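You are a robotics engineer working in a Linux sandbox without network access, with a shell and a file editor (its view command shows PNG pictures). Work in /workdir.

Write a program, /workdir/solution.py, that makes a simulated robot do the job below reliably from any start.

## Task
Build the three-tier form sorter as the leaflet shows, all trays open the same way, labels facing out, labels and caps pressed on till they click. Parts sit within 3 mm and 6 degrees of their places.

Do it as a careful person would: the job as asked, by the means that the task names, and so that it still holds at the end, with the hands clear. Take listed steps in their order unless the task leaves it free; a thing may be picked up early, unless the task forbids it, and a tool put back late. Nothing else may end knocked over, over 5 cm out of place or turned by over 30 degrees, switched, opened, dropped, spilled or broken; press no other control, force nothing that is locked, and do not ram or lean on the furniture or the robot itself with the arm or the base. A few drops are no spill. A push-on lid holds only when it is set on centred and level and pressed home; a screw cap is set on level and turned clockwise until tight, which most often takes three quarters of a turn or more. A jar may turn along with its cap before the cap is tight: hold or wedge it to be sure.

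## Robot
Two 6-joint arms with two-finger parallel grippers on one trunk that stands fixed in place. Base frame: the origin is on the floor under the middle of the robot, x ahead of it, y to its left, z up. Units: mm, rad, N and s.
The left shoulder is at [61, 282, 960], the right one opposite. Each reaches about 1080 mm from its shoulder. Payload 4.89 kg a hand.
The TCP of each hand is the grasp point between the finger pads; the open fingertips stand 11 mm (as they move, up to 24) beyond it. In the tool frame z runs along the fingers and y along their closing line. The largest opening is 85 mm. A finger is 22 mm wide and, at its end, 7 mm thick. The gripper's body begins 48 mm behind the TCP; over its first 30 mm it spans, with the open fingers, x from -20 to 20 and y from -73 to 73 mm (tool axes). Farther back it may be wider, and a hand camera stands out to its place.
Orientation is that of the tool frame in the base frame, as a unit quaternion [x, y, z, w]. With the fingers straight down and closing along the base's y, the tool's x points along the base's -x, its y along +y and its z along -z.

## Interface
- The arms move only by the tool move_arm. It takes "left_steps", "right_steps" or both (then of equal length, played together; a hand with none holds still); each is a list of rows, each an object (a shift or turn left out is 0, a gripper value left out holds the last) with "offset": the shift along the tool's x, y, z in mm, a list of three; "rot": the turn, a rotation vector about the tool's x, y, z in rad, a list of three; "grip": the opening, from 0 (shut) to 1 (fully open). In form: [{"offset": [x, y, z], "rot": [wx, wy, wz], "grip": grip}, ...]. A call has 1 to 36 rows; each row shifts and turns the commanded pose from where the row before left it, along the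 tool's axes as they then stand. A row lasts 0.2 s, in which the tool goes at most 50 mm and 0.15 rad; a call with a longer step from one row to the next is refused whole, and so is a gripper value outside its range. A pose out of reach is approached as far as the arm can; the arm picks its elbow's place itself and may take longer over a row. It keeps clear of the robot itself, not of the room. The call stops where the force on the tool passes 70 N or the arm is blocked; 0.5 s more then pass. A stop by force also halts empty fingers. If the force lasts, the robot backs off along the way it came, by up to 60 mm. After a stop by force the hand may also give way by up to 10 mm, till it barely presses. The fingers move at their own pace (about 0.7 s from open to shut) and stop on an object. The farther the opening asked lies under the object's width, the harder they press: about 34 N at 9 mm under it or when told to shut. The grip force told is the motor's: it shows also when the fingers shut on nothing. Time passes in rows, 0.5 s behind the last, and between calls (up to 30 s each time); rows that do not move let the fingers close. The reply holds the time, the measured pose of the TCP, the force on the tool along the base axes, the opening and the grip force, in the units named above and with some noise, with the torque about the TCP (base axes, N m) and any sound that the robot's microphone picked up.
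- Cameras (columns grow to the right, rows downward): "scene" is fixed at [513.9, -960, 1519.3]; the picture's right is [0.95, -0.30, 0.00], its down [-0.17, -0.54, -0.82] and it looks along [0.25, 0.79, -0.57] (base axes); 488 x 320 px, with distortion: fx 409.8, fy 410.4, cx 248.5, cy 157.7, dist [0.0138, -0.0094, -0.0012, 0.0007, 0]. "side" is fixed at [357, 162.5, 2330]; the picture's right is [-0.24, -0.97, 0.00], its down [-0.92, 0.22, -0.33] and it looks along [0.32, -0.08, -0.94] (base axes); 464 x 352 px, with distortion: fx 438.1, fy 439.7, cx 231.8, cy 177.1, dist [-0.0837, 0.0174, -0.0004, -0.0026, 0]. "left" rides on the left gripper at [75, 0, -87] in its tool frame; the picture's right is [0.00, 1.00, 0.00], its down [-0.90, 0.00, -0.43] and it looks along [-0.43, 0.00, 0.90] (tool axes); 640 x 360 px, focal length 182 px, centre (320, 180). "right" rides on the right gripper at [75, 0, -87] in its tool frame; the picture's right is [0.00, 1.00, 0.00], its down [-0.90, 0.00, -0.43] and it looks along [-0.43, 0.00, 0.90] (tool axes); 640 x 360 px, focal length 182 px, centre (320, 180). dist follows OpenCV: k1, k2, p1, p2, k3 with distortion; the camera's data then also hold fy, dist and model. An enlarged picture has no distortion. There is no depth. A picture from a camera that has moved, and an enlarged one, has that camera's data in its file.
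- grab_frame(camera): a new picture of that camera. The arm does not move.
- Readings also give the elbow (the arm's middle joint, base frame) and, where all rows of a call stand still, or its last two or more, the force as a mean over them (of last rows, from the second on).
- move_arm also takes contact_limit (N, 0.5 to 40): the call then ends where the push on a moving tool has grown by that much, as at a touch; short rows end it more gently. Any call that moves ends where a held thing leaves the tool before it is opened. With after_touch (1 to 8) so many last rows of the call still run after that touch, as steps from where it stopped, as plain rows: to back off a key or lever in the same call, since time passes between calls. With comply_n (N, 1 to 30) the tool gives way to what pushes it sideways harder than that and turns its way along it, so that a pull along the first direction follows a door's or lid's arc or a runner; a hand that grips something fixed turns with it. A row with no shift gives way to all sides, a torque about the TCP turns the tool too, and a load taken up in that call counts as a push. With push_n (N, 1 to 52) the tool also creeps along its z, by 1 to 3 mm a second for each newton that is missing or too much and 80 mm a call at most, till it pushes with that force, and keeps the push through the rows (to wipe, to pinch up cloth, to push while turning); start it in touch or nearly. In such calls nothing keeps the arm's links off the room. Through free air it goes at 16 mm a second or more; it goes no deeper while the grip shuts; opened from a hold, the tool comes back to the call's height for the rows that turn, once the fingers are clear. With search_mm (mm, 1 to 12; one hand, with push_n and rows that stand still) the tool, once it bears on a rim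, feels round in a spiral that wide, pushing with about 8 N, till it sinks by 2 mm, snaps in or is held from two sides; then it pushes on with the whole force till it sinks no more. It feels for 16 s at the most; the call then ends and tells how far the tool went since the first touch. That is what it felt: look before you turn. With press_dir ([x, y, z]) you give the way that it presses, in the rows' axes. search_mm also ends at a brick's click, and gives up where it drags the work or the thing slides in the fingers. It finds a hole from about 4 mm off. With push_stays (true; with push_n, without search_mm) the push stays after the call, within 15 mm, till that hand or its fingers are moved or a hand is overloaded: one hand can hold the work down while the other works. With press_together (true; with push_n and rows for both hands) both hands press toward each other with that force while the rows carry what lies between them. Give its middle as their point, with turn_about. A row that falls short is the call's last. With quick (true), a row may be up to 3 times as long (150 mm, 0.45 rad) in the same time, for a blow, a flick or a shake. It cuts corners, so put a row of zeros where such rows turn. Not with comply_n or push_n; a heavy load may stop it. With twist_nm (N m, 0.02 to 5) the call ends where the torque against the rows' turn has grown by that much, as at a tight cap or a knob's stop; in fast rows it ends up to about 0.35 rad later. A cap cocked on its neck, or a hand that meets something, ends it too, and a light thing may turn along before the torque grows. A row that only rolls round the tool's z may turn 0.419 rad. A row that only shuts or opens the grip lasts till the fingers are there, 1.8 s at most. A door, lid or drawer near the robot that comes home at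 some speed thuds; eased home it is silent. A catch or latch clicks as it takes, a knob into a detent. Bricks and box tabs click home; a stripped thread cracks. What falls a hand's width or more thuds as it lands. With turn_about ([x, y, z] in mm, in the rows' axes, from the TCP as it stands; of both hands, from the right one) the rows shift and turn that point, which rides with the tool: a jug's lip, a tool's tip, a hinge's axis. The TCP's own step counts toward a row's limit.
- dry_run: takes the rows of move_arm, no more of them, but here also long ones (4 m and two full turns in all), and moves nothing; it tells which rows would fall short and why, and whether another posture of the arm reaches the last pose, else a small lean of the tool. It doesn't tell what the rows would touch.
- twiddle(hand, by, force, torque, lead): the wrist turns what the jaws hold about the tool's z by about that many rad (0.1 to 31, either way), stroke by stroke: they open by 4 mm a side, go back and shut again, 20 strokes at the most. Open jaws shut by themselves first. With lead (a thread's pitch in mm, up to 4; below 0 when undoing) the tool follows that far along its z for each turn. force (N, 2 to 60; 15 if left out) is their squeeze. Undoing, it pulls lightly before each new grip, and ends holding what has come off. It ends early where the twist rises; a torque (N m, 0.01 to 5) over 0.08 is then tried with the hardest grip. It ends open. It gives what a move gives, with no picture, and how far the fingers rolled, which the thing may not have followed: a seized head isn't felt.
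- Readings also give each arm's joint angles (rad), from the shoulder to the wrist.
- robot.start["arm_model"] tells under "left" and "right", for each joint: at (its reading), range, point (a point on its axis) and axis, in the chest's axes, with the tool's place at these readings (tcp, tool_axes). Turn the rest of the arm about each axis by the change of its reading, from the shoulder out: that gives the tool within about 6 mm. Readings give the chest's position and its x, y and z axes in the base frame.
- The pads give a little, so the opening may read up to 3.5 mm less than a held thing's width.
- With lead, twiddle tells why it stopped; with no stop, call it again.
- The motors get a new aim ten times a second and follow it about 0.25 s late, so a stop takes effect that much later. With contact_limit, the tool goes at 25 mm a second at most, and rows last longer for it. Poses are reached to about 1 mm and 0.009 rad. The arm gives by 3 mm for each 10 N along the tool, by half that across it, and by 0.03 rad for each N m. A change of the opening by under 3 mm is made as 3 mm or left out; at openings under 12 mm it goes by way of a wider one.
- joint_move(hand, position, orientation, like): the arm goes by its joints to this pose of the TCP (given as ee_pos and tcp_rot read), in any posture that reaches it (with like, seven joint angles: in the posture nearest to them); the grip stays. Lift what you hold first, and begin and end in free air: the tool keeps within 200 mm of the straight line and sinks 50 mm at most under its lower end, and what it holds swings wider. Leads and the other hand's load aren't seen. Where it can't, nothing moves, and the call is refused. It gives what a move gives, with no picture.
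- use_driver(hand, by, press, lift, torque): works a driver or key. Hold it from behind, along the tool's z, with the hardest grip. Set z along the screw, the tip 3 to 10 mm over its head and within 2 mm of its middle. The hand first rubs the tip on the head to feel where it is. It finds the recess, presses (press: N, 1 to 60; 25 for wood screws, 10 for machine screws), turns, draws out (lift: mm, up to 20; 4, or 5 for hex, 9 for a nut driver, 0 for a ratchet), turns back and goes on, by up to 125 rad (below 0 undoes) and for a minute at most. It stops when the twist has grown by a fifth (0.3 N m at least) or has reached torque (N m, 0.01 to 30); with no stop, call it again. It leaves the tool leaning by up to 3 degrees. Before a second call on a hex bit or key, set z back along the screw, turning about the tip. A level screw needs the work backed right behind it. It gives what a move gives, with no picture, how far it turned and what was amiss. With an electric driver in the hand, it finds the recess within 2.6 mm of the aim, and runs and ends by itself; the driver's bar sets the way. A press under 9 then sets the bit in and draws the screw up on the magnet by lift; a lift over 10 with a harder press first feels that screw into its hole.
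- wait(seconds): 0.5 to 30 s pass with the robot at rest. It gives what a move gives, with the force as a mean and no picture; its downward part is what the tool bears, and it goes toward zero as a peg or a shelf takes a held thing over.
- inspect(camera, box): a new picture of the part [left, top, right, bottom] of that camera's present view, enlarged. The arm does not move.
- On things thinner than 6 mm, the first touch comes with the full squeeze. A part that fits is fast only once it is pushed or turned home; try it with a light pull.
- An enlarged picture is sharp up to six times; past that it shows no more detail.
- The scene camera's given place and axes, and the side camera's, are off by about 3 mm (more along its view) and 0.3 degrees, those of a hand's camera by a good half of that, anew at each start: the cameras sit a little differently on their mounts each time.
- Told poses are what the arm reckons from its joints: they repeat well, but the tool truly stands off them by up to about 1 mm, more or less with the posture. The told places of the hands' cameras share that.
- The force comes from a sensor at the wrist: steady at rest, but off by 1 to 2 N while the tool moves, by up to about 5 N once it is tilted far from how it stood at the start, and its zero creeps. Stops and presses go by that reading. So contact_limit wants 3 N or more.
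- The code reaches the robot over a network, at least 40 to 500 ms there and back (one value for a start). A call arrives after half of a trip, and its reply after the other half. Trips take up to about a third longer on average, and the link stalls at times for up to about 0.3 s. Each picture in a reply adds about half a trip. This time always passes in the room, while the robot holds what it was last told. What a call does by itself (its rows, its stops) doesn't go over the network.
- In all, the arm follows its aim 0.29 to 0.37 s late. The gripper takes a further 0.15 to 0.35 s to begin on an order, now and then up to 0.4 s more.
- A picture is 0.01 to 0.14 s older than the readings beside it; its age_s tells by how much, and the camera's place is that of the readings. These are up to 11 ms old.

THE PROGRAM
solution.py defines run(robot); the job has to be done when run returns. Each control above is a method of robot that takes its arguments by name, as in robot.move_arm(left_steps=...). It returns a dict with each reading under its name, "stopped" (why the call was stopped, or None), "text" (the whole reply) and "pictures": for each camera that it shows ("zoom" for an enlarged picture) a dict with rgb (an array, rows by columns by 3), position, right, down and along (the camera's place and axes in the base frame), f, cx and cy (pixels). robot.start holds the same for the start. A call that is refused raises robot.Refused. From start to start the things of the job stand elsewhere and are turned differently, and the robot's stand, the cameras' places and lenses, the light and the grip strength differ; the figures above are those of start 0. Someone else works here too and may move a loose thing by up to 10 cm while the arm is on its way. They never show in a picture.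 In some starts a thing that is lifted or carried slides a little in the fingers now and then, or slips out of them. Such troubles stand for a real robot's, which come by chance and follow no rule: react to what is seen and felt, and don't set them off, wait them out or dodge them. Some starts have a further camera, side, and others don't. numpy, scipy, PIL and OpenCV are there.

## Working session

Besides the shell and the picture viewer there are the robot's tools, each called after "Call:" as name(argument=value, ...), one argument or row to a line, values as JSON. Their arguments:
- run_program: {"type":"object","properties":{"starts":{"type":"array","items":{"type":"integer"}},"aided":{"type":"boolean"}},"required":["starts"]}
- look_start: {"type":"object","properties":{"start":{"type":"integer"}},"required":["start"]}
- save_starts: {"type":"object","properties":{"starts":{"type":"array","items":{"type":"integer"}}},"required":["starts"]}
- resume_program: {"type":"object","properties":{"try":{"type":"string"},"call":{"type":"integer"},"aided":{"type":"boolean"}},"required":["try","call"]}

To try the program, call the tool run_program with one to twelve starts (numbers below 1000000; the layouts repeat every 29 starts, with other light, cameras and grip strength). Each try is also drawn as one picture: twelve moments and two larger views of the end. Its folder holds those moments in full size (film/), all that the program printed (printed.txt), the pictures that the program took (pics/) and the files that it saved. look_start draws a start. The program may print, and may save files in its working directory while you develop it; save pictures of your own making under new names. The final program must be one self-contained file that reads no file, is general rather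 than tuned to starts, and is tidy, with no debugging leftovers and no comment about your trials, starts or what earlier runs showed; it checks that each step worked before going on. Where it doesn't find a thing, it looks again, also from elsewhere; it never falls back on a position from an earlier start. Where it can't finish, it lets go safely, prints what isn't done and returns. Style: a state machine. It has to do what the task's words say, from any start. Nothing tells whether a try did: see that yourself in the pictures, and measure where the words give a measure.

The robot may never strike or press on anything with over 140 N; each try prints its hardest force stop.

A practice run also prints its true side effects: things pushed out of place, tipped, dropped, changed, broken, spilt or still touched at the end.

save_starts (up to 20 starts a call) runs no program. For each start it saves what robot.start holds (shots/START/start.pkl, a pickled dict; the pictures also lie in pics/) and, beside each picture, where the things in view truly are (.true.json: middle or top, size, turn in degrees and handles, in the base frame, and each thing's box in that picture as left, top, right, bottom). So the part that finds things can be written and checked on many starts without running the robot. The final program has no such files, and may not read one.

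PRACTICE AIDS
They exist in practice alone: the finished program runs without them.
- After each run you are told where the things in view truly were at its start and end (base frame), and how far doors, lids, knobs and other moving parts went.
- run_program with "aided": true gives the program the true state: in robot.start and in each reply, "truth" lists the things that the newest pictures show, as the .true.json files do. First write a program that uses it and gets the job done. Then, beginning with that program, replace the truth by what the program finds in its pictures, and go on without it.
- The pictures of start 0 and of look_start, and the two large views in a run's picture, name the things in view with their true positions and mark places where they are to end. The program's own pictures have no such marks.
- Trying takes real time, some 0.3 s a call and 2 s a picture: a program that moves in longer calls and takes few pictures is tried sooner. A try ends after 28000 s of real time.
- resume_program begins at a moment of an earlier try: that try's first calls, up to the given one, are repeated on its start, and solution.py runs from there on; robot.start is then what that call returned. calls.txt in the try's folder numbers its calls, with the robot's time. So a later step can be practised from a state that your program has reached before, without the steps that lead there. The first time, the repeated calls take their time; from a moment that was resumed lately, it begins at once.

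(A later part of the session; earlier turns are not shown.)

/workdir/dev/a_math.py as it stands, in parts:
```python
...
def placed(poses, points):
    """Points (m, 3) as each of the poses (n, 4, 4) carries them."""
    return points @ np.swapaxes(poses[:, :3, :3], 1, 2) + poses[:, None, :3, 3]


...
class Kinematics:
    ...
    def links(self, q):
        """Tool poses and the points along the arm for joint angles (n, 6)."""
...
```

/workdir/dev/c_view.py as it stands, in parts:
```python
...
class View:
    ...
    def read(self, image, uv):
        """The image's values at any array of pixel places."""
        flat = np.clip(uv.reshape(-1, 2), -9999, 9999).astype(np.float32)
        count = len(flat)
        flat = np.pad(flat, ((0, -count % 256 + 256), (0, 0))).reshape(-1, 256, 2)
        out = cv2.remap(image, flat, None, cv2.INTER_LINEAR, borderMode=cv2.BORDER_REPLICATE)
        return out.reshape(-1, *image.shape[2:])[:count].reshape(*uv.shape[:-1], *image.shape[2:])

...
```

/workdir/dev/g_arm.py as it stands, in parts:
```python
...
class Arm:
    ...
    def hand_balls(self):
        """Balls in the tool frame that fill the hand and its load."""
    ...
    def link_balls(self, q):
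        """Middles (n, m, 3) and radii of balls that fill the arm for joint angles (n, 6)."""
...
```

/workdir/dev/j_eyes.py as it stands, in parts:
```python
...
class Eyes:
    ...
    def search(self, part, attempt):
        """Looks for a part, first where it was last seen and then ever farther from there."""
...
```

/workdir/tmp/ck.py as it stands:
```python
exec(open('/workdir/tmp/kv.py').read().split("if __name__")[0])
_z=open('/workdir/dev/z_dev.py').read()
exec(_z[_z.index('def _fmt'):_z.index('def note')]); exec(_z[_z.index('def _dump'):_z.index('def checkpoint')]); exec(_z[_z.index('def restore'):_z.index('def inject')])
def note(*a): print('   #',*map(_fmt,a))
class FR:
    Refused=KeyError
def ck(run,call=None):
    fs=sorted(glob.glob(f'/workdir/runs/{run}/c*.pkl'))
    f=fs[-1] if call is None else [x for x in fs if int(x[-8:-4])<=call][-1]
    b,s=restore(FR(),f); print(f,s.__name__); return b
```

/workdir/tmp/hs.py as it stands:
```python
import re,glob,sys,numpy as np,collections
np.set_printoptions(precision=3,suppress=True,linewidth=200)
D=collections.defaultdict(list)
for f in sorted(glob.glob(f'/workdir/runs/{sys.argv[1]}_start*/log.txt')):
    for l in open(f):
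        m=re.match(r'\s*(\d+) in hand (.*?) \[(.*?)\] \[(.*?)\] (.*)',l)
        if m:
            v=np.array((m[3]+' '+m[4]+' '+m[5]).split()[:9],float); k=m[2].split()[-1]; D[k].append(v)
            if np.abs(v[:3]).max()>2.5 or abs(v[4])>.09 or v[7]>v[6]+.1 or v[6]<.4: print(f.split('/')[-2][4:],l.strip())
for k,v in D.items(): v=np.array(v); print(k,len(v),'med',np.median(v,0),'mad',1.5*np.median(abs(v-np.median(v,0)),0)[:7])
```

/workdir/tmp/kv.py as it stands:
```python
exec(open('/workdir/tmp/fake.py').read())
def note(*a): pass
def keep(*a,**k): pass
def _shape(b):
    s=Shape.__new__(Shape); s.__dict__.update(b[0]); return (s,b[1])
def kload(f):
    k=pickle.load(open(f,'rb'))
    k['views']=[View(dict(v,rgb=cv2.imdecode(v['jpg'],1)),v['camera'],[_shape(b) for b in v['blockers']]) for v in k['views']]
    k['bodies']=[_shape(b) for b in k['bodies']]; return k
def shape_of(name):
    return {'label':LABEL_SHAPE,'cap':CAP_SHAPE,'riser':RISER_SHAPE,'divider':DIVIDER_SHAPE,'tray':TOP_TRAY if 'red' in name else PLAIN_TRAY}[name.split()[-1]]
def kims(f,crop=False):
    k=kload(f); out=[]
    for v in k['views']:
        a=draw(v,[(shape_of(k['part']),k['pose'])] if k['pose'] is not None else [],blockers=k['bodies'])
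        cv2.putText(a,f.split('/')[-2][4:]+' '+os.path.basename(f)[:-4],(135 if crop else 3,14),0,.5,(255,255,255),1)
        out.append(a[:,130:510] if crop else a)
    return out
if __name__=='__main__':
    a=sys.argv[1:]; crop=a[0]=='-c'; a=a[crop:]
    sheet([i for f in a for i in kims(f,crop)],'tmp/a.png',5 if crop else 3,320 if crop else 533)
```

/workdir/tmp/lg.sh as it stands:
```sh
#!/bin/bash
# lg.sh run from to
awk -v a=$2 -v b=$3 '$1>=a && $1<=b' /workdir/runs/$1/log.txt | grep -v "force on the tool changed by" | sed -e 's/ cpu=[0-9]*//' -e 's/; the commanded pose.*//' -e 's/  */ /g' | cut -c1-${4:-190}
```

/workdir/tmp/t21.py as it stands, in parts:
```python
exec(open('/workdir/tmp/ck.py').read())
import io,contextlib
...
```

Call:
run_program(
  starts=[13],
  aided=true,
)

```text
start 13: the program ran to its end; ended at 238 s after 501 calls; force stops 0; side effects: none; picture: runs/024_start13/film.png
truly, at the start (base frame, mm): blue form tray middle [803.0, 27.0, 758.0], turned -93.0 degrees; riser middle [661.0, 406.0, 784.0], turned -87.0 degrees; riser middle [702.0, -363.0, 784.0], turned -89.0 degrees; riser middle [707.0, 408.0, 784.0], turned -87.0 degrees; riser middle [891.0, 416.0, 784.0], turned -87.0 degrees; green form tray middle [782.0, 261.0, 766.0], turned -87.0 degrees; riser middle [748.0, -362.0, 784.0], turned -89.0 degrees; riser middle [753.0, 410.0, 784.0], turned -87.0 degrees; riser middle [932.0, -357.0, 784.0], turned -89.0 degrees; riser middle [794.0, -361.0, 784.0], turned -89.0 degrees; red form tray middle [813.0, -210.0, 766.0], turned -89.0 degrees; divider middle [818.0, -410.0, 768.0], turned 1.0 degrees; blue label clip middle [1008.0, 450.0, 746.0], turned -56.0 degrees; green label clip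 middle [855.0, 487.0, 754.0], turned 121.0 degrees; red label clip middle [707.0, 494.0, 751.0], turned -158.0 degrees; corner cap middle [793.0, 382.0, 757.0], turned -78.0 degrees
truly, at the end (base frame, mm): blue form tray middle [803.0, 27.0, 758.0], turned -93.0 degrees; riser middle [661.0, 406.0, 784.0], turned -87.0 degrees; riser middle [702.0, -363.0, 784.0], turned -89.0 degrees; riser middle [707.0, 408.0, 784.0], turned -87.0 degrees; riser middle [891.0, 416.0, 784.0], turned -87.0 degrees; green form tray middle [782.0, 261.0, 766.0], turned -87.0 degrees; riser middle [748.0, -362.0, 784.0], turned -89.0 degrees; riser middle [753.0, 410.0, 784.0], turned -87.0 degrees; riser middle [932.0, -357.0, 784.0], turned -89.0 degrees; riser middle [794.0, -361.0, 784.0], turned -89.0 degrees; red form tray middle [813.0, -210.0, 766.0], turned -89.0 degrees; divider middle [818.0, -410.0, 768.0], turned 1.0 degrees; blue label clip middle [1008.0, 450.0, 746.0], turned -56.0 degrees; green label clip middle [855.0, 487.0, 754.0], turned 121.0 degrees; red label clip middle [707.0, 494.0, 751.0], turned -158.0 degrees; corner cap middle [793.0, 382.0, 757.0], turned -78.0 degrees
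500 [-0.03 -0.04  1.93  1.9   1.57 -0.03]
```

```bash
cd /workdir && cat > tmp/t22.py <<'E'
exec(open('/workdir/tmp/ck.py').read())
import re
b=ck('022_start13',347); a=b.arms[0]
D=pickle.load(open('/workdir/runs/024_start13/dry.pkl','rb'))
print(collections.Counter(re.sub(r'[-\d.]+,? ?','',t)[:150] for q,t in D).most_common(10))
hit=[];free=[]
for q,t in D:
    m=re.search(r'\(row (\d+): (.*?);',t)
    n=int(m[1]) if m else 37
    if m and 'body' in m[2]: hit.append(q[n])
    free+=list(q[1:n])
hit,free=np.array(hit),np.array(free)
def own(q):
    T=a.kinematics.links(q)[0]; L,r=a.link_balls(q); hb=hand_balls(50)[6:10]; H=placed(T,hb[:,:3])
    return (np.linalg.norm(H[:,:,None]-L[:,None,:19],axis=3)-hb[:,3][:,None]-r[:19]).min(2)
o=np.argsort(hit[:,4]); print(np.c_[hit[:,3:],own(hit)][o][::2])
print(np.percentile(own(free),[0,.1,1,3],axis=0))
pickle.dump((hit,free),open('tmp/hit.pkl','wb'))
E
python3 tmp/t22.py | sed 's/np.float64//g'
```

```text
/workdir/runs/022_start13/c0347.pkl recover
[('every row is in reach', 471), ("left hand would fall short: row (row : the arm would meet the robot's body; short by mm and rad; no clear posture reaches the last pose from here; it ", 21), ("left hand would fall short: row (row : the arm would meet the robot's body; short by mm and rad; another posture of the arm reaches the last pose)", 8)]
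[[  0.41   2.61  -1.8   40.5   42.28  51.46  51.65]
 [  4.4    2.63  -2.13 -21.65 -11.77  43.14  37.96]
 [  2.47   2.65  -1.91  48.73  47.77  56.65  53.51]
 [  2.61   2.66   1.28  79.53  70.15  39.1   36.71]
 [  2.36   2.67  -1.75  36.59  38.5   60.38  57.49]
 [  2.04   2.68  -2.35  78.13  69.72  38.02  34.65]
 [  2.74   2.69   1.19  71.05  63.11  41.71  39.71]
 [  4.24   2.69  -1.97 -15.46 -10.88  48.46  43.71]
 [  1.72   2.7   -2.19  68.02  61.88  42.78  39.7 ]
 [  2.96   2.71   1.49  85.77  74.68  29.18  27.44]
 [  1.58   2.71   1.09  62.01  55.65  44.41  42.76]
 [  2.01   2.72  -1.76  38.21  39.1   55.86  53.29]
 [  1.     2.76   1.3   69.91  61.52  35.43  34.37]
 [  3.88   2.76  -2.01  12.95  19.11  43.06  40.62]
 [  3.17   2.8   -1.49  19.19  24.57  57.41  55.49]]
[[-47.14 -32.09 -21.62 -30.04]
 [-35.27 -12.09   1.29  -3.4 ]
 [-13.63   5.54  25.59  18.63]
 [  4.89  20.01  43.87  36.29]]
```

```bash
cd /workdir && for r in 16 17 20; do grep -n "does not go in" runs/022_start$r/log.txt | awk '{printf "%s ", $2}'; echo; done; tmp/lg.sh 022_start16 150 290 200 | grep -v "== \|refit .* tray"
```

```text
208 220 234 243 252 261 412 
44 316 353 365 379 
89 101 112 121 130 
 152 in hand green tray [-0.4 -0.1 0.3] [-0.0 0.008 -0.002] 0.68 0.70 204 [69.0 70.0 67.0 60.0 40.0 35.0]
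 156 in hand green tray [0.1 -0.2 -0.1] [-0.001 0.0 0.001] 0.69 0.70 204 [69.0 70.0 69.0 53.0 44.0 43.0]
 159 over [-0.6 -0.1 17.8] [-0.001 -0.001 -0.001] [-1.4 0.5 -3.9]
 160 down True [-0.0 0.2 0.4] [-0.001 0.007 0.003] [-0.7 0.0 -2.5]
 169 at home green label [0.0 0.0 0.0] 0.00 0
 169 recognised green label <722.7 397.9 753.8 x[-0. -0. 1.] z[-0.93 -0.37 -0. ]> 2.80 0.52 True False
 169 plan green label 2.48 14.05 inf 1.82
 169 move green label left 2.48 19.60 False <719.4 406.3 778.6 x[-0.36 0.91 0.2 ] z[-0.07 0.18 -0.98]> <649.7 34.4 745.8 x[ 0. -0. 1.] z[-1. 0.08 0. ]>
 171 refit green label [0.7 -0.2 0.4] [-0.002 -0.001 0.005] 0.90 86 1.00
 174 gripped False [-0.0 0.1 -0.4] [0.003 0.007 -0.003] 19.90 [0.5 -0.4 0.6]
 177 in hand green label [-0.1 0.0 1.2] [-0.001 -0.005 0.003] 0.98 0.95 61 [95.0 93.0 91.0 61.0 65.0 35.0]
 179 laid True [-0.2 0.8 -0.8] [0.004 0.004 -0.001] [0.4 0.1 -0.9]
 181 plan green label 3.74 6.87 inf 2.33
 181 move green label right 3.74 57.60 False <636.0 35.4 764.5 x[ 0.55 -0.04 0.83] z[ 0.83 -0.06 -0.56]> <626.6 -264.7 749.8 x[-0.82 0.57 0. ] z[0. 0. 1.]>
 184 refit green label [-0.6 1.4 0.1] [0.0 -0.0 -0.006] 0.88 97 1.00
 187 gripped False [-0.0 0.6 -0.2] [-0.002 0.0 0.001] 58.00 [-1.2 -1.0 -0.1]
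 190 in hand green label [0.2 -0.0 0.5] [0.002 -0.009 0.001] 0.99 0.97 97 [97.0 97.0 53.0 58.0 41.0 40.0]
 192 laid True [0.2 0.0 0.3] [0.001 0.005 -0.001] [-1.0 -0.3 0.3]
 194 plan green label 1.56 0.07 1.63 1.47
 194 move green label right 1.56 57.60 True <624.1 -263.0 768.9 x[ 0.82 -0.57 -0. ] z[-0. -0. -1.]> <736.2 -59.7 842.0 x[ 1. -0.08 0. ] z[0. 0. 1.]>
 196 refit green label [-0.169 -0.147 -0.065] [0.001 0.002 0.0] 0.92 74 0.72
 199 gripped False [-0.079 -0.088 0.105] [-0.002 -0.003 -0.002] 58.00 [0.2 -0.3 -0.2]
 202 in hand green label [-0.7 0.0 0.1] [0.001 -0.002 0.0] 0.92 0.93 97 [82.0 93.0 76.0 82.0 69.0 57.0]
 205 in hand green label [-0.101 0.012 0.083] [0.0 -0.0 0.001] 0.94 0.84 97 [84.0 83.0 75.0 75.0 75.0 75.0]
 206 over [0.1 0.4 13.5] [0.001 0.003 -0.002] [-0.2 -0.1 -0.7]
 207 down True [0.0 0.2 9.5] [-0.001 0.003 -0.002] [-0.1 0.0 0.4]
 208 SETBACK the green label does not go in
 211 in hand green label [-0.2 -0.1 0.4] [-0.0 0.003 -0.001] 0.91 0.93 97 [93.0 70.0 77.0 76.0 71.0 52.0]
 217 in hand green label [0.1 0.1 -0.2] [-0.0 -0.001 0.001] 0.91 0.91 97 [91.0 66.0 64.0 59.0 51.0 51.0]
 218 over [-0.0 0.4 12.9] [-0.006 0.002 -0.001] [0.0 0.0 -0.6]
 219 down True [-0.1 0.9 9.4] [-0.005 -0.0 0.001] [0.3 -0.3 0.9]
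 220 SETBACK the green label does not go in
 228 in hand green label [-0.041 -0.069 0.043] [-0.001 -0.001 -0.0] 0.85 0.85 97 [85.0 70.0 76.0 75.0 59.0 58.0]
 231 in hand green label [-0.037 0.019 0.07] [-0.0 -0.001 -0.0] 0.88 0.82 97 [82.0 80.0 74.0 61.0 74.0 74.0]
 232 over [0.4 0.3 13.1] [-0.008 -0.0 0.001] [0.0 -0.2 -0.3]
 233 down True [0.5 0.3 9.5] [-0.008 -0.0 0.001] [-0.5 -0.7 1.1]
 234 SETBACK the green label does not go in
 237 in hand green label [0.1 -0.0 -0.2] [-0.001 0.001 0.001] 0.88 0.91 97 [91.0 71.0 77.0 76.0 58.0 51.0]
 240 in hand green label [0.076 0.067 -0.109] [0.0 -0.002 0.001] 0.94 0.92 97 [92.0 81.0 72.0 73.0 71.0 73.0]
 241 over [0.7 0.3 12.7] [-0.005 -0.004 -0.0] [-0.1 -0.3 -0.8]
 242 down True [-0.1 0.2 9.7] [-0.005 -0.004 -0.0] [-0.6 0.0 0.7]
 243 SETBACK the green label does not go in
 246 in hand green label [0.019 -0.014 -0.046] [0.0 0.001 0.0] 0.88 0.85 97 [85.0 74.0 78.0 75.0 69.0 51.0]
 249 in hand green label [-0.078 0.042 0.082] [0.0 0.001 0.0] 0.91 0.80 97 [80.0 79.0 76.0 73.0 73.0 71.0]
 250 over [-0.7 0.0 13.4] [-0.005 -0.002 -0.001] [0.0 -0.1 -0.5]
 251 down True [-0.4 -0.3 9.6] [0.003 0.004 0.005] [-0.2 -0.1 0.9]
 252 SETBACK the green label does not go in
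 255 in hand green label [0.098 0.005 -0.148] [0.001 -0.001 -0.0] 0.91 0.88 97 [88.0 70.0 83.0 83.0 66.0 58.0]
 258 in hand green label [-0.127 -0.024 0.16] [0.001 0.001 -0.0] 0.91 0.88 97 [88.0 79.0 74.0 74.0 72.0 68.0]
 259 over [0.8 -0.2 13.5] [0.0 0.004 0.006] [-0.1 0.2 -0.6]
 260 down True [0.1 -0.8 9.5] [0.0 0.006 0.006] [0.3 -0.1 -0.3]
 261 SETBACK the green label does not go in
 264 laid True [-0.6 0.2 -1.3] [-0.002 -0.004 -0.003] [0.2 0.1 -0.5]
 272 at home green label [0.0 0.0 0.0] 0.00 0
 272 recognised green label <625.3 -264.4 749.8 x[ 0.99 -0.15 -0. ] z[0. 0. 1.]> 2.72 0.86 True True
 274 at home green label [0.0 0.0 0.0] 0.00 0
 274 recognised green label <625.3 -264.7 749.8 x[ 0.99 -0.15 -0. ] z[-0. 0. -1.]> 2.76 0.78 True False
 274 plan green label 4.58 9.24 inf 2.33
 274 move green label right 4.58 57.60 False <606.8 -261.8 763.4 x[-0.82 0.13 -0.56] z[ 0.55 -0.08 -0.83]> <626.6 -264.7 745.8 x[ 0. -0. -1.] z[ 0.82 -0.57 0. ]>
 276 refit green label [0.7 0.2 0.1] [-0.0 -0.003 -0.002] 0.97 97 0.46
 279 gripped False [0.4 -0.3 -0.2] [-0.003 -0.005 0.001] 58.00 [-0.3 -0.8 0.1]
 282 in hand green label [-0.1 -0.0 1.8] [-0.001 -0.004 0.001] 0.93 0.96 97 [94.0 96.0 87.0 90.0 73.0 82.0]
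 284 laid True [0.0 0.7 -0.2] [0.001 -0.0 -0.001] [-1.5 -1.2 1.1]
 286 plan green label 2.96 2.01 4.97 2.19
 286 move green label right 2.96 57.60 True <631.2 -267.9 767.0 x[ 0.76 -0.52 -0.38] z[-0.32 0.22 -0.92]> <736.4 -59.6 842.0 x[ 1. -0.08 0. ] z[0. 0. 1.]>
 288 refit green label [0.0 0.4 -0.2] [0.001 0.001 -0.009] 0.87 74 0.47
```

```bash
cd /workdir && python3 tmp/kv.py runs/022_start16/k0169_examine.pkl runs/022_start16/k0205_hand.pkl runs/022_start16/k0274_examine.pkl; tmp/lg.sh 022_start17 30 60 200 | grep -v "== "; tmp/lg.sh 022_start17 335 392 200 | grep -v "== "
```

```text
 30 at home blue label [0.0 0.0 0.0] 0.00 0
 30 recognised blue label <842.2 515.9 757.8 x[-0.09 1. -0. ] z[0. 0. 1.]> 2.14 0.31 True False
 30 plan blue label 1.93 0.15 2.07 1.43
 30 move blue label left 1.93 57.60 True <842.2 515.1 777.1 x[-0.09 0.98 0.2 ] z[-0.02 0.19 -0.98]> <708.8 54.8 765.3 x[ 0.98 0.19 -0. ] z[ 0. -0. 1.]>
 32 refit blue label [0.4 0.9 -0.1] [-0.0 -0.0 0.002] 0.80 97 0.89
 35 gripped False [-0.4 -0.3 0.2] [0.007 -0.004 -0.004] 58.10 [0.6 0.0 -0.6]
 38 in hand blue label [-1.7 -0.0 0.7] [-0.003 -0.008 0.004] 0.97 0.96 97 [96.0 96.0 92.0 62.0 66.0 62.0]
 41 refit blue tray [2.0 0.3 0.5] [0.0 -0.002 -0.0] 0.81 423 1.00
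 41 in hand blue label [-0.134 -0.009 0.162] [-0.001 0.006 0.002] 0.96 0.94 97 [94.0 91.0 89.0 74.0 74.0 54.0]
 42 over [-1.2 0.6 13.4] [0.007 0.0 0.004] [-0.1 -0.2 -0.7]
 43 down True [0.2 0.1 8.2] [0.005 -0.0 0.001] [0.1 0.0 -1.1]
 44 SETBACK the blue label does not go in
 47 in hand blue label [-0.2 0.0 0.2] [-0.001 -0.009 0.001] 0.94 0.97 97 [97.0 94.0 88.0 67.0 64.0 72.0]
 50 refit blue tray [1.3 0.3 0.1] [0.0 -0.002 -0.001] 0.83 424 1.00
 53 refit blue tray [0.8 0.1 0.3] [0.002 0.0 -0.002] 0.82 329 1.00
 53 in hand blue label [1.1 0.1 -1.7] [-0.006 0.009 -0.005] 0.72 0.81 191 [81.0 57.0 56.0 46.0 52.0 51.0]
 54 over [-0.8 -0.1 12.9] [-0.002 -0.001 0.005] [0.2 0.1 -0.4]
 55 down True [-0.2 -0.3 1.4] [-0.002 -0.001 0.007] [-0.3 0.0 1.1]
 58 refit blue label [0.6 0.1 0.9] [0.013 -0.048 0.003] 0.88 97 1.00
 338 at home red label [0.0 0.0 0.0] 0.00 0
 338 recognised red label <752.1 507.5 757.8 x[-0.1 0.99 -0. ] z[-0. 0. 1.]> 2.51 2.51 False False
 338 plan red label 1.60 0.14 1.75 1.43
 338 move red label left 1.60 57.60 True <752.2 506.8 777.1 x[-0.1 0.98 0.2 ] z[-0.02 0.19 -0.98]> <711.4 53.7 918.0 x[0.98 0.2 0. ] z[0. 0. 1.]>
 340 refit red label [1.2 -0.1 -0.3] [0.0 -0.001 -0.017] 0.64 74 1.00
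 343 gripped False [0.3 -0.4 0.6] [-0.003 -0.003 -0.005] 58.10 [-0.4 0.6 -1.0]
 347 in hand red label [-0.3 0.1 0.7] [0.003 -0.007 -0.004] 0.92 0.92 97 [92.0 92.0 92.0 60.0 60.0 74.0]
 350 refit red tray [2.3 1.4 -0.1] [0.0 -0.002 0.001] 0.81 432 1.00
 350 in hand red label [-0.3 0.0 0.5] [0.0 0.004 -0.0] 0.97 0.97 97 [97.0 97.0 94.0 69.0 66.0 77.0]
 351 over [-1.1 0.3 13.8] [-0.002 0.002 0.004] [0.9 0.5 -0.4]
 352 down True [0.1 -0.1 8.6] [-0.004 0.002 0.003] [-0.7 0.3 -0.5]
 353 SETBACK the red label does not go in
 356 in hand red label [0.1 0.0 -0.2] [0.001 -0.005 0.0] 0.95 0.96 97 [95.0 95.0 96.0 60.0 62.0 50.0]
 359 refit red tray [-0.0 -0.3 -0.1] [0.0 -0.002 0.0] 0.80 415 1.00
 362 refit red tray [-1.4 -0.6 0.6] [0.002 0.001 0.003] 0.75 502 1.00
 362 in hand red label [-0.135 0.002 0.182] [0.001 0.011 -0.001] 0.89 0.88 97 [88.0 88.0 59.0 63.0 61.0 53.0]
 363 over [-0.0 0.3 12.8] [0.0 -0.005 -0.006] [0.5 0.1 -0.5]
 364 down True [-0.0 0.6 8.0] [0.002 -0.003 -0.006] [1.1 0.2 -0.5]
 365 SETBACK the red label does not go in
 369 refit red tray [-2.3 -1.3 -0.1] [0.0 -0.0 0.004] 0.79 483 1.00
 373 in hand red label [0.2 -0.0 -0.3] [-0.001 -0.009 0.001] 0.96 0.96 97 [96.0 96.0 96.0 60.0 72.0 75.0]
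 376 refit red tray [3.0 1.4 0.0] [0.0 -0.002 -0.005] 0.81 434 1.00
 376 in hand red label [-0.2 0.0 0.3] [0.0 0.0 0.001] 0.87 0.87 97 [87.0 87.0 51.0 76.0 77.0 52.0]
 377 over [-0.1 -0.2 12.7] [0.001 0.003 0.005] [0.5 0.4 -0.2]
 378 down True [-0.1 -0.3 9.1] [-0.0 -0.003 0.003] [-0.6 0.3 0.4]
 379 SETBACK the red label does not go in
 382 in hand red label [0.2 0.0 -0.3] [0.002 -0.004 -0.0] 0.97 0.97 97 [97.0 97.0 97.0 66.0 65.0 71.0]
 385 refit red tray [0.173 0.042 -0.1] [0.0 -0.002 -0.001] 0.81 416 1.00
 385 in hand red label [-0.2 -0.0 0.3] [-0.0 -0.001 0.001] 0.97 0.97 97 [97.0 97.0 63.0 63.0 63.0 65.0]
 386 over [-0.9 0.5 13.0] [0.002 0.002 0.003] [0.1 0.3 -0.2]
 387 down True [-0.3 -0.6 0.5] [-0.007 0.001 -0.004] [-0.1 0.2 0.5]
 390 refit red label [-0.6 -0.4 0.9] [0.006 -0.023 -0.004] 0.87 97 1.00
```

View /workdir/tmp/a.png

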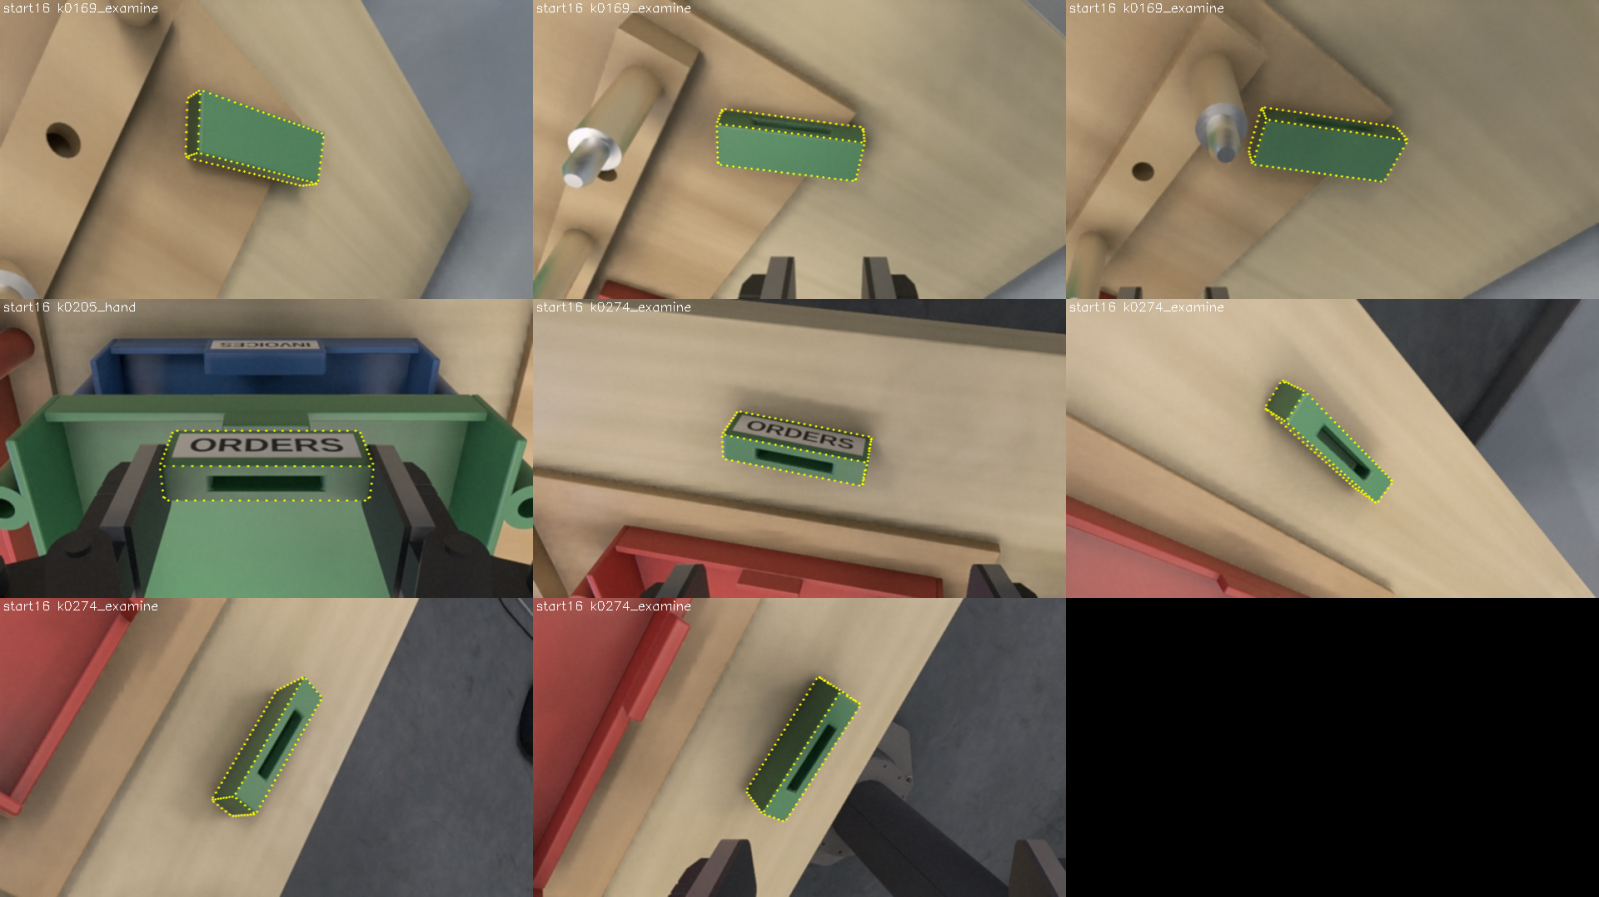

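```bash
cd /workdir && tmp/lg.sh 022_start20 26 150 200 | grep -v "== \|plan \|refit .* tray\| over "; tmp/lg.sh 022_start22 75 205 200 | grep -v "== \|plan \| over "
```

```text
 31 at home blue label [0.0 0.0 0.0] 0.00 0
 31 recognised blue label <980.9 462.1 745.8 x[-0. -0. 1.] z[ 0.35 -0.94 -0. ]> 2.82 0.83 True True
 33 at home blue label [0.0 0.0 0.0] 0.00 0
 33 recognised blue label <981.0 462.0 745.8 x[-0. -0. 1.] z[-0.35 0.94 0. ]> 2.62 0.54 True False
 33 move blue label left 3.33 19.60 False <965.8 456.3 772.2 x[-0.86 -0.33 -0.38] z[ 0.36 0.13 -0.92]> <626.7 111.9 745.8 x[0. 0. 1.] z[-0.85 -0.52 0. ]>
 35 refit blue label [-0.1 -0.2 0.2] [-0.0 0.001 -0.006] 0.86 86 1.00
 38 gripped False [0.5 0.1 0.0] [-0.004 -0.001 0.006] 20.00 [-0.8 -0.2 0.9]
 42 in hand blue label [0.0 0.0 -0.5] [0.001 0.008 0.002] 0.86 0.88 84 [87.0 88.0 48.0 28.0 12.0 11.0]
 44 laid True [0.2 -0.1 0.5] [-0.002 0.003 -0.002] [-1.3 -0.3 -0.4]
 46 move blue label left 3.60 57.60 True <616.9 105.9 763.0 x[0.47 0.29 0.83] z[ 0.71 0.43 -0.56]> <705.1 20.5 765.6 x[ 1. -0.08 -0. ] z[0. 0. 1.]>
 49 refit blue label [-0.126 0.016 0.179] [-0.001 0.001 0.007] 0.95 97 1.00
 52 gripped False [-0.3 -0.0 0.1] [-0.004 -0.008 0.001] 58.00 [-3.2 -0.6 2.5]
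 55 laid True [0.1 -0.5 -0.8] [0.001 -0.001 -0.0] [-3.1 -0.9 2.9]
 63 at home blue label [3.2 -14.4 -1.7] 0.74 12
 63 recognised blue label <626.7 111.9 745.8 x[-0. -0. 1.] z[0.84 0.54 0. ]> 2.79 0.67 True False
 63 move blue label left 2.03 57.60 False <626.7 111.9 764.9 x[0.84 0.54 0. ] z[ 0. 0. -1.]> <626.7 111.9 745.8 x[0. 0. 1.] z[-0.85 -0.52 0. ]>
 65 refit blue label [0.144 -0.134 -0.097] [-0.0 0.001 -0.001] 0.91 74 1.00
 68 gripped False [0.0 -0.3 0.3] [0.002 0.001 0.004] 58.00 [0.2 0.4 0.2]
 71 in hand blue label [-1.1 0.1 0.3] [-0.002 -0.006 -0.001] 0.98 0.98 97 [98.0 98.0 98.0 63.0 27.0 26.0]
 73 laid True [-0.0 0.5 -0.3] [0.001 0.004 0.002] [0.1 -0.4 0.7]
 75 move blue label left 3.60 57.60 True <616.9 105.9 763.0 x[0.47 0.29 0.83] z[ 0.71 0.43 -0.56]> <705.1 20.5 765.6 x[ 1. -0.08 -0. ] z[0. 0. 1.]>
 77 refit blue label [-0.6 0.6 0.2] [0.001 -0.002 0.004] 0.88 97 1.00
 80 gripped False [0.6 -0.4 -0.3] [-0.0 -0.002 0.0] 58.00 [-3.7 -0.6 2.2]
 83 in hand blue label [-0.2 -0.0 -0.1] [0.0 -0.005 -0.002] 0.98 0.97 97 [97.0 97.0 75.0 38.0 39.0 38.0]
 86 in hand blue label [0.021 -0.008 0.063] [-0.0 -0.005 0.0] 0.95 0.94 97 [94.0 94.0 55.0 60.0 55.0 39.0]
 88 down True [-0.6 -0.3 10.4] [0.003 0.003 -0.003] [0.1 -0.8 -1.3]
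 89 SETBACK the blue label does not go in
 92 in hand blue label [0.128 -0.009 -0.164] [-0.0 -0.002 0.001] 0.92 0.91 97 [91.0 91.0 56.0 39.0 41.0 40.0]
 98 in hand blue label [0.5 0.0 -0.5] [0.0 -0.003 0.001] 0.83 0.84 289 [84.0 66.0 62.0 61.0 61.0 55.0]
 100 down True [-0.2 -0.1 10.3] [0.001 0.002 -0.005] [0.0 -0.2 -1.4]
 101 SETBACK the blue label does not go in
 102 SETBACK the left arm finds no free way
 106 in hand blue label [-0.3 0.0 0.3] [-0.0 -0.001 0.0] 0.94 0.92 97 [92.0 91.0 56.0 37.0 37.0 38.0]
 109 in hand blue label [-0.1 -0.0 0.3] [-0.0 -0.003 -0.0] 0.95 0.95 97 [95.0 95.0 58.0 59.0 55.0 55.0]
 111 down True [-0.6 -0.1 10.1] [-0.001 0.005 0.001] [0.2 -0.8 -0.9]
 112 SETBACK the blue label does not go in
 115 in hand blue label [0.034 0.004 -0.152] [0.0 0.001 -0.0] 0.95 0.96 97 [95.0 96.0 54.0 38.0 37.0 39.0]
 118 in hand blue label [-0.11 -0.015 0.029] [-0.0 -0.0 -0.0] 0.93 0.93 96 [93.0 93.0 57.0 56.0 57.0 52.0]
 120 down True [-0.5 -0.2 10.3] [-0.003 -0.002 0.002] [0.1 -0.8 -1.2]
 121 SETBACK the blue label does not go in
 124 in hand blue label [0.176 0.017 -0.055] [0.001 -0.005 -0.001] 0.98 0.95 97 [95.0 95.0 54.0 37.0 39.0 38.0]
 127 in hand blue label [-0.137 -0.015 0.084] [-0.0 -0.001 -0.0] 0.96 0.95 96 [95.0 95.0 61.0 61.0 60.0 50.0]
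 129 down True [-0.3 -0.2 10.0] [-0.002 0.004 0.002] [-0.2 -0.8 -1.0]
 130 SETBACK the blue label does not go in
 133 laid True [0.2 0.2 -0.7] [0.002 -0.007 0.003] [0.6 -0.3 2.5]
 141 at home blue label [2.0 -14.6 -1.0] 0.64 81
 141 recognised blue label <627.3 62.6 749.8 x[-0.84 0.54 0. ] z[-0. -0. -1.]> 2.41 0.68 True False
 141 move blue label right 4.90 57.60 False <643.1 52.4 763.4 x[ 0.7 -0.45 -0.56] z[-0.47 0.3 -0.83]> <631.1 -88.1 745.8 x[ 0. 0. -1.] z[0.48 0.88 0. ]>
 144 refit blue label [-0.0 0.7 -0.3] [0.002 0.002 0.005] 0.92 72 0.46
 147 gripped False [0.4 0.1 0.0] [-0.004 0.001 -0.004] 58.00 [0.2 -0.1 0.6]
 77 touch left True [0.7 -0.6 1.2] [-0.8 -0.1 1.7]
 78 pushed 18 [0.8 -0.7 0.9] [-2.7 0.0 17.7] False None
 79 reply {'heard': 'snap'}
 79 pushed 30 [0.5 -0.7 -0.2] [-5.6 1.3 29.3] True None
 81 move rear left riser on the blue tray left 0.97 14.00 True <919.7 516.9 802.5 x[0.42 0.87 0.26] z[ 0.11 0.23 -0.97]> <960.1 224.5 796.0 x[0.99 0.12 0. ] z[0. 0. 1.]>
 83 refit riser [0.5 0.4 -0.0] [-0.0 -0.0 0.0] 0.74 96 1.00
 86 gripped False [-0.4 -0.1 -0.1] [0.003 -0.002 0.002] 13.90 [-0.4 0.1 1.0]
 89 in hand riser [-6.3 -0.1 8.7] [0.016 0.113 0.003] 0.51 0.68 107 [56.0 68.0 44.0 46.0 37.0 36.0]
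 92 refit blue tray [-0.8 -1.0 -0.1] [-0.002 -0.001 0.001] 0.85 584 1.00
 92 in hand riser [0.186 -0.058 -0.184] [0.002 -0.013 0.001] 0.62 0.61 107 [56.0 61.0 49.0 41.0 34.0 37.0]
 94 down False [0.7 -0.3 -7.6] [-0.001 -0.001 -0.0] [-0.3 0.1 -0.3]
 95 SETBACK the riser does not go in
 98 in hand riser [-0.6 0.1 0.7] [0.002 0.051 0.0] 0.59 0.66 108 [66.0 46.0 44.0 38.0 40.0 34.0]
 101 refit blue tray [-0.0 -0.9 -0.3] [-0.002 -0.001 -0.001] 0.87 457 1.00
 104 refit blue tray [0.2 -0.0 0.8] [0.003 -0.001 0.001] 0.75 535 0.98
 104 in hand riser [-0.2 0.0 0.2] [0.001 0.014 0.0] 0.41 0.54 196 [54.0 46.0 37.0 37.0 33.0 30.0]
 106 down False [0.6 0.2 -7.7] [0.006 -0.004 0.0] [-0.4 0.1 2.9]
 107 SETBACK the riser does not go in
 111 refit blue tray [0.6 1.4 0.0] [0.0 0.0 0.01] 0.61 541 0.96
 111 refit green tray [1.4 0.9 0.0] [0.0 0.0 -0.004] 0.68 584 0.99
 111 refit red tray [0.3 -0.3 -0.0] [-0.0 0.0 -0.001] 0.78 623 1.00
 115 in hand riser [-0.2 -0.2 0.3] [-0.015 -0.035 -0.002] 0.59 0.63 107 [63.0 53.0 36.0 40.0 37.0 34.0]
 118 refit blue tray [-2.0 -0.4 -0.2] [-0.001 0.0 -0.004] 0.84 256 0.97
 118 in hand riser [0.3 -0.1 -0.2] [-0.001 -0.033 0.0] 0.63 0.60 107 [60.0 56.0 33.0 40.0 51.0 48.0]
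 120 down False [-0.3 -0.1 -8.8] [-0.0 0.002 -0.002] [-0.6 0.5 0.7]
 121 SETBACK the riser does not go in
 125 in hand riser [0.6 0.2 -0.2] [0.005 -0.061 0.0] 0.67 0.68 102 [68.0 54.0 56.0 34.0 36.0 35.0]
 128 refit blue tray [1.0 -1.6 -0.4] [-0.002 -0.001 -0.004] 0.85 409 1.00
 128 in hand riser [0.3 -0.0 -0.2] [-0.0 -0.004 -0.0] 0.63 0.67 103 [67.0 55.0 52.0 47.0 40.0 43.0]
 130 down False [0.0 0.0 -8.5] [-0.003 0.0 -0.005] [-0.1 -0.4 0.3]
 131 SETBACK the riser does not go in
 135 in hand riser [-0.5 -0.1 -0.4] [-0.007 0.014 -0.001] 0.66 0.66 103 [66.0 61.0 61.0 39.0 39.0 39.0]
 138 refit blue tray [0.8 0.8 -0.5] [-0.001 0.001 -0.015] 0.86 263 0.95
 138 in hand riser [0.119 -0.043 -0.179] [0.0 0.004 0.0] 0.54 0.67 103 [55.0 67.0 53.0 40.0 32.0 45.0]
 140 down False [0.4 0.1 -7.7] [0.001 -0.005 -0.004] [-0.5 0.0 0.6]
 141 SETBACK the riser does not go in
 145 in hand riser [0.3 0.1 0.1] [0.002 -0.016 0.0] 0.60 0.62 101 [62.0 55.0 57.0 38.0 32.0 40.0]
 148 refit blue tray [3.2 1.7 -0.4] [-0.002 -0.001 -0.004] 0.84 404 1.00
 148 in hand riser [0.4 0.1 0.1] [0.005 -0.004 0.001] 0.66 0.65 103 [65.0 47.0 43.0 49.0 43.0 39.0]
 150 down False [-0.0 -0.7 -7.9] [-0.002 -0.003 0.004] [-0.6 0.0 0.7]
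 151 SETBACK the riser does not go in
 154 laid False [-0.4 0.3 -10.6] [0.002 0.0 0.003] [-1.0 0.6 2.9]
 162 at home riser [0.0 0.0 0.0] 0.00 0
 162 at home riser [0.0 0.0 0.0] 0.00 0
 162 recognised riser <705.9 74.0 747.0 x[-0. -0. -1.] z[ 1. 0.01 -0. ]> 2.53 2.53 True False
 162 move rear left riser on the blue tray left 3.83 14.00 True <693.7 73.9 768.2 x[-0.87 -0. -0.5 ] z[ 0.5 0. -0.87]> <964.5 223.1 796.0 x[1. 0.1 0. ] z[0. 0. 1.]>
 164 refit riser [-0.3 -0.6 -0.1] [-0.0 0.0 -0.008] 0.56 119 1.00
 167 gripped False [0.5 -0.1 -0.3] [0.003 -0.001 -0.003] 13.70 [-0.6 -0.2 0.8]
 170 in hand riser [-0.5 -0.0 -0.2] [0.001 0.015 0.001] 0.70 0.74 107 [70.0 74.0 70.0 46.0 46.0 53.0]
 173 refit blue tray [3.8 -3.1 -0.3] [-0.001 -0.0 0.023] 0.63 96 1.00
 173 in hand riser [0.051 -0.038 -0.047] [0.002 -0.0 0.003] 0.58 0.61 107 [61.0 59.0 49.0 48.0 45.0 45.0]
 175 down True [-0.2 -0.3 0.7] [-0.002 -0.002 -0.001] [0.1 1.0 2.5]
 178 refit riser [0.7 -0.3 1.1] [0.004 -0.003 -0.0] 0.79 106 1.00
 178 move rear right riser on the blue tray right 1.48 14.00 True <989.1 -247.4 801.6 x[0.53 0.55 0.64] z[ 0.45 0.46 -0.77]> <988.2 41.1 796.0 x[0.99 0.12 0. ] z[0. 0. 1.]>
 182 refit riser [-0.5 -0.3 0.2] [0.0 0.0 -0.0] 0.77 40 1.00
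 185 gripped False [-0.1 -0.1 -0.4] [-0.006 -0.006 -0.003] 13.90 [0.5 -1.1 0.4]
 188 in hand riser [0.6 -0.0 -1.1] [-0.001 -0.015 -0.0] 0.67 0.70 40 [70.0 70.0 70.0 51.0 46.0 45.0]
 191 refit blue tray [-3.5 2.8 -0.6] [0.0 -0.001 -0.035] 0.78 355 0.97
 191 in hand riser [0.6 0.0 -1.0] [-0.0 -0.006 -0.0] 0.66 0.66 40 [66.0 66.0 66.0 45.0 35.0 34.0]
 193 down True [0.0 0.4 3.9] [-0.004 -0.001 0.004] [-0.2 -0.9 0.6]
 194 reply {'the right tool went since the first touch': [-1.1, 3.4, -0.4]}
 194 searched [-1.0 3.7 3.5] [-3.4 -2.2 9.0]
 198 refit riser [-0.5 1.8 -1.5] [-0.017 -0.014 -0.0] 0.48 40 1.00
 201 touch right True [-0.0 -0.1 0.3] [0.4 -1.3 1.1]
 202 pushed 15 [0.168 -0.125 0.082] [-1.4 -1.9 15.7] False None
 205 refit riser [-0.3 -0.7 -0.5] [-0.026 0.002 -0.0] 0.25 92 1.00
 205 SETBACK the riser is not seen in its seat
```

```bash
cd /workdir && python3 tmp/kv.py runs/022_start22/k0083_refit.pkl runs/022_start22/k0089_hand.pkl runs/022_start22/k0104_hand.pkl runs/022_start22/k0191_hand.pkl runs/022_start22/k0198_refit.pkl runs/022_start22/k0205_refit.pkl runs/022_start22/k0173_refit.pkl; tmp/lg.sh 022_start22 205 225 200; python3 tmp/hs.py 022 | cut -c1-220
```

```text
 205 refit riser [-0.3 -0.7 -0.5] [-0.026 0.002 -0.0] 0.25 92 1.00
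 205 SETBACK the riser is not seen in its seat
 205 == recover t=378
 209 refit blue tray [-1.2 6.1 -0.1] [0.0 0.0 -0.002] 0.55 905 0.97
 209 refit green tray [-0.9 -0.8 0.0] [0.0 0.0 0.002] 0.62 1096 0.99
 209 refit red tray [-0.6 0.5 -0.1] [-0.0 0.0 0.001] 0.66 1118 1.00
 209 == choose t=386
 209 == examine t=386
 217 at home riser [0.0 0.0 0.0] 0.00 0
 217 at home riser [0.2 -2.9 -0.5] 0.70 282
 217 == choose t=402
 217 == press t=402
 220 touch left True [-0.1 -0.3 -1.3] [-0.8 -0.2 1.4]
 221 pushed 15 [0.4 -0.6 -1.4] [-2.2 0.6 14.5] False None
 223 == check t=415
 224 refit riser [0.4 -2.7 -0.1] [0.014 -0.02 0.002] 0.78 99 1.00
 224 == tick t=415
 224 == choose t=415
 224 plan riser 0.85 0.06 0.91 0.74
 224 move front left riser on the blue tray left 0.85 14.00 True <782.5 509.2 799.1 x[-0.72 -0.7 0. ] z[-0. -0. -1.]> <786.8 214.1 796.0 x[1. 0.08 0. ] z[0. 0. 1.]>
 224 == fetch t=415
start13 133 in hand riser [-0.2 -0.0 0.2] [0.002 0.005 0.0] 0.60 0.71 101 [60.0 71.0 56.0 49.0 47.0 41.0]
start13 360 in hand red label [1.3 -0.0 0.3] [0.0 -0.057 0.001] 0.73 0.88 97 [88.0 88.0 48.0 36.0 34.0 34.0]
start13 515 in hand cap [0.2 -0.0 -0.6] [0.002 0.007 0.001] 0.52 0.63 85 [53.0 63.0 47.0]
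start14 113 in hand riser [-0.118 -0.011 0.166] [0.001 0.005 -0.0] 0.65 0.76 93 [68.0 76.0 61.0 42.0 56.0 57.0]
start14 169 in hand green label [0.3 -0.0 0.2] [-0.0 -0.001 -0.002] 0.87 0.98 74 [98.0 98.0 81.0 70.0 66.0 65.0]
start14 209 in hand riser [0.043 0.061 0.162] [-0.001 0.007 -0.001] 0.58 0.72 100 [57.0 69.0 72.0 37.0 42.0 43.0]
start14 276 in hand red tray [-0.1 0.1 3.9] [-0.015 0.005 0.0] 0.60 0.79 280 [77.0 79.0 78.0 38.0 37.0 40.0]
start16 57 in hand blue label [0.5 -0.0 1.0] [-0.001 -0.053 0.002] 0.79 0.97 95 [97.0 97.0 55.0 58.0 46.0 42.0]
start16 294 in hand green label [-1.8 0.1 -0.0] [-0.001 -0.008 -0.001] 0.73 0.92 97 [88.0 92.0 63.0 62.0 77.0 77.0]
start16 572 in hand cap [-0.144 0.012 0.058] [-0.0 0.004 0.0] 0.56 0.68 84 [55.0 68.0 42.0]
start17 173 in hand green label [0.2 0.0 -1.3] [0.0 0.001 -0.001] 0.76 0.90 68 [90.0 84.0 84.0 61.0 58.0 58.0]
start17 448 in hand cap [0.5 0.0 2.3] [0.003 0.007 -0.001] 0.35 0.50 90 [43.0 50.0 29.0]
start17 565 in hand cap [-1.1 -0.1 0.3] [0.001 -0.012 0.002] 0.47 0.58 88 [43.0 41.0 58.0]
start19 45 in hand blue label [-1.0 0.0 3.7] [-0.001 -0.011 0.001] 0.96 0.97 97 [97.0 97.0 97.0 93.0 61.0 67.0]
start19 138 in hand green tray [-0.1 -0.0 0.4] [-0.003 0.01 -0.006] 0.58 0.70 250 [68.0 68.0 70.0 50.0 40.0 40.0]
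start19 252 in hand riser [0.1 0.3 0.3] [0.003 0.012 -0.0] 0.64 0.75 101 [75.0 67.0 56.0 61.0 61.0 39.0]
start19 323 in hand red label [1.1 0.0 2.8] [-0.0 -0.076 0.0] 0.81 0.95 74 [95.0 94.0 94.0 58.0 58.0 56.0]
start19 486 in hand cap [0.2 0.0 0.6] [0.0 -0.01 -0.0] 0.57 0.69 85 [63.0 69.0 69.0]
start20 246 in hand riser [-0.076 -0.018 0.181] [-0.001 0.0 -0.0] 0.64 0.75 102 [67.0 75.0 61.0 48.0 51.0 29.0]
start20 264 in hand green tray [0.2 0.1 0.2] [0.0 -0.003 -0.002] 0.62 0.76 243 [68.0 76.0 76.0 42.0 43.0 43.0]
start20 435 in hand red label [-0.4 0.0 0.2] [-0.0 0.01 0.001] 0.81 0.96 97 [90.0 96.0 85.0 55.0 54.0 53.0]
start22 89 in hand riser [-6.3 -0.1 8.7] [0.016 0.113 0.003] 0.51 0.68 107 [56.0 68.0 44.0 46.0 37.0 36.0]
start22 104 in hand riser [-0.2 0.0 0.2] [0.001 0.014 0.0] 0.41 0.54 196 [54.0 46.0 37.0 37.0 33.0 30.0]
start22 138 in hand riser [0.119 -0.043 -0.179] [0.0 0.004 0.0] 0.54 0.67 103 [55.0 67.0 53.0 40.0 32.0 45.0]
start24 135 in hand riser [-0.064 -0.027 0.076] [-0.001 0.001 0.0] 0.61 0.75 96 [75.0 69.0 62.0 51.0 48.0 50.0]
start24 273 in hand riser [1.5 -0.2 -1.8] [-0.0 -0.011 0.0] 0.70 0.84 91 [84.0 78.0 64.0 65.0 63.0 43.0]
start24 331 in hand red label [-0.3 0.0 0.3] [0.001 0.002 -0.001] 0.70 0.83 97 [82.0 83.0 78.0 67.0 50.0 48.0]
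start24 345 in hand red label [0.8 0.1 1.3] [0.005 -0.051 -0.005] 0.76 0.97 97 [97.0 97.0 72.0 38.0 53.0 31.0]
start26 134 in hand green tray [-0.3 -0.1 0.9] [-0.003 -0.001 -0.005] 0.67 0.79 248 [73.0 79.0 78.0 75.0 46.0 47.0]
start26 160 in hand green label [-0.6 0.0 1.0] [-0.0 -0.001 -0.003] 0.71 0.85 60 [85.0 85.0 80.0 60.0 46.0 40.0]
start26 363 in hand red tray [-4.6 0.0 -0.8] [-0.019 0.078 0.004] 0.54 0.78 317 [76.0 78.0 50.0 43.0 43.0 43.0]
start26 496 in hand cap [-12.3 0.2 11.1] [-0.0 0.3 -0.0] 0.34 0.59 103 [54.0 55.0 59.0]
start26 570 in hand cap [-11.7 0.1 11.1] [-0.0 0.3 -0.0] 0.31 0.47 105 [43.0 44.0 47.0]
start26 666 in hand cap [-10.3 0.0 9.6] [-0.0 0.3 0.0] 0.32 0.50 105 [38.0 48.0 50.0]
start27 147 in hand green tray [-0.4 0.0 0.7] [-0.008 0.011 -0.007] 0.61 0.73 243 [69.0 73.0 72.0 73.0 43.0 41.0]
start27 203 in hand riser [-0.192 0.025 0.152] [0.004 -0.001 0.001] 0.56 0.70 101 [66.0 70.0 60.0 42.0 39.0 38.0]
start27 422 in hand cap [-0.6 -0.0 -0.1] [0.002 0.007 0.001] 0.64 0.75 84 [66.0 75.0 66.0]
start27 425 in hand cap [-0.5 0.0 2.8] [-0.002 -0.073 -0.0] 0.52 0.68 84 [64.0 68.0 67.0]
start28 132 in hand green tray [0.0 -0.2 4.4] [0.017 0.006 -0.004] 0.64 0.81 248 [81.0 80.0 62.0 77.0 44.0 45.0]
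start28 254 in hand riser [-0.5 -0.2 0.1] [0.001 0.005 -0.0] 0.70 0.83 94 [80.0 83.0 58.0 55.0 45.0 41.0]
label 132 med [-0.1    0.     0.2    0.    -0.001  0.     0.92   0.92  97.   ] mad [0.331 0.    0.355 0.002 0.009 0.002 0.06 ]
riser 188 med [-0.1    0.     0.044  0.     0.004  0.     0.68   0.71  99.   ] mad [0.301 0.109 0.234 0.003 0.006 0.    0.075]
tray 44 med [  0.      0.014   0.3     0.      0.001   0.      0.69    0.76  248.   ] mad [0.15  0.128 0.3   0.003 0.003 0.002 0.075]
divider 29 med [-0.11   0.    -0.116  0.     0.007  0.     0.96   0.97  76.   ] mad [0.167 0.018 0.126 0.003 0.015 0.003 0.03 ]
cap 105 med [-0.4    0.     0.3    0.     0.003  0.     0.55   0.57  90.   ] mad [0.45  0.    0.45  0.002 0.009 0.002 0.06 ]
```

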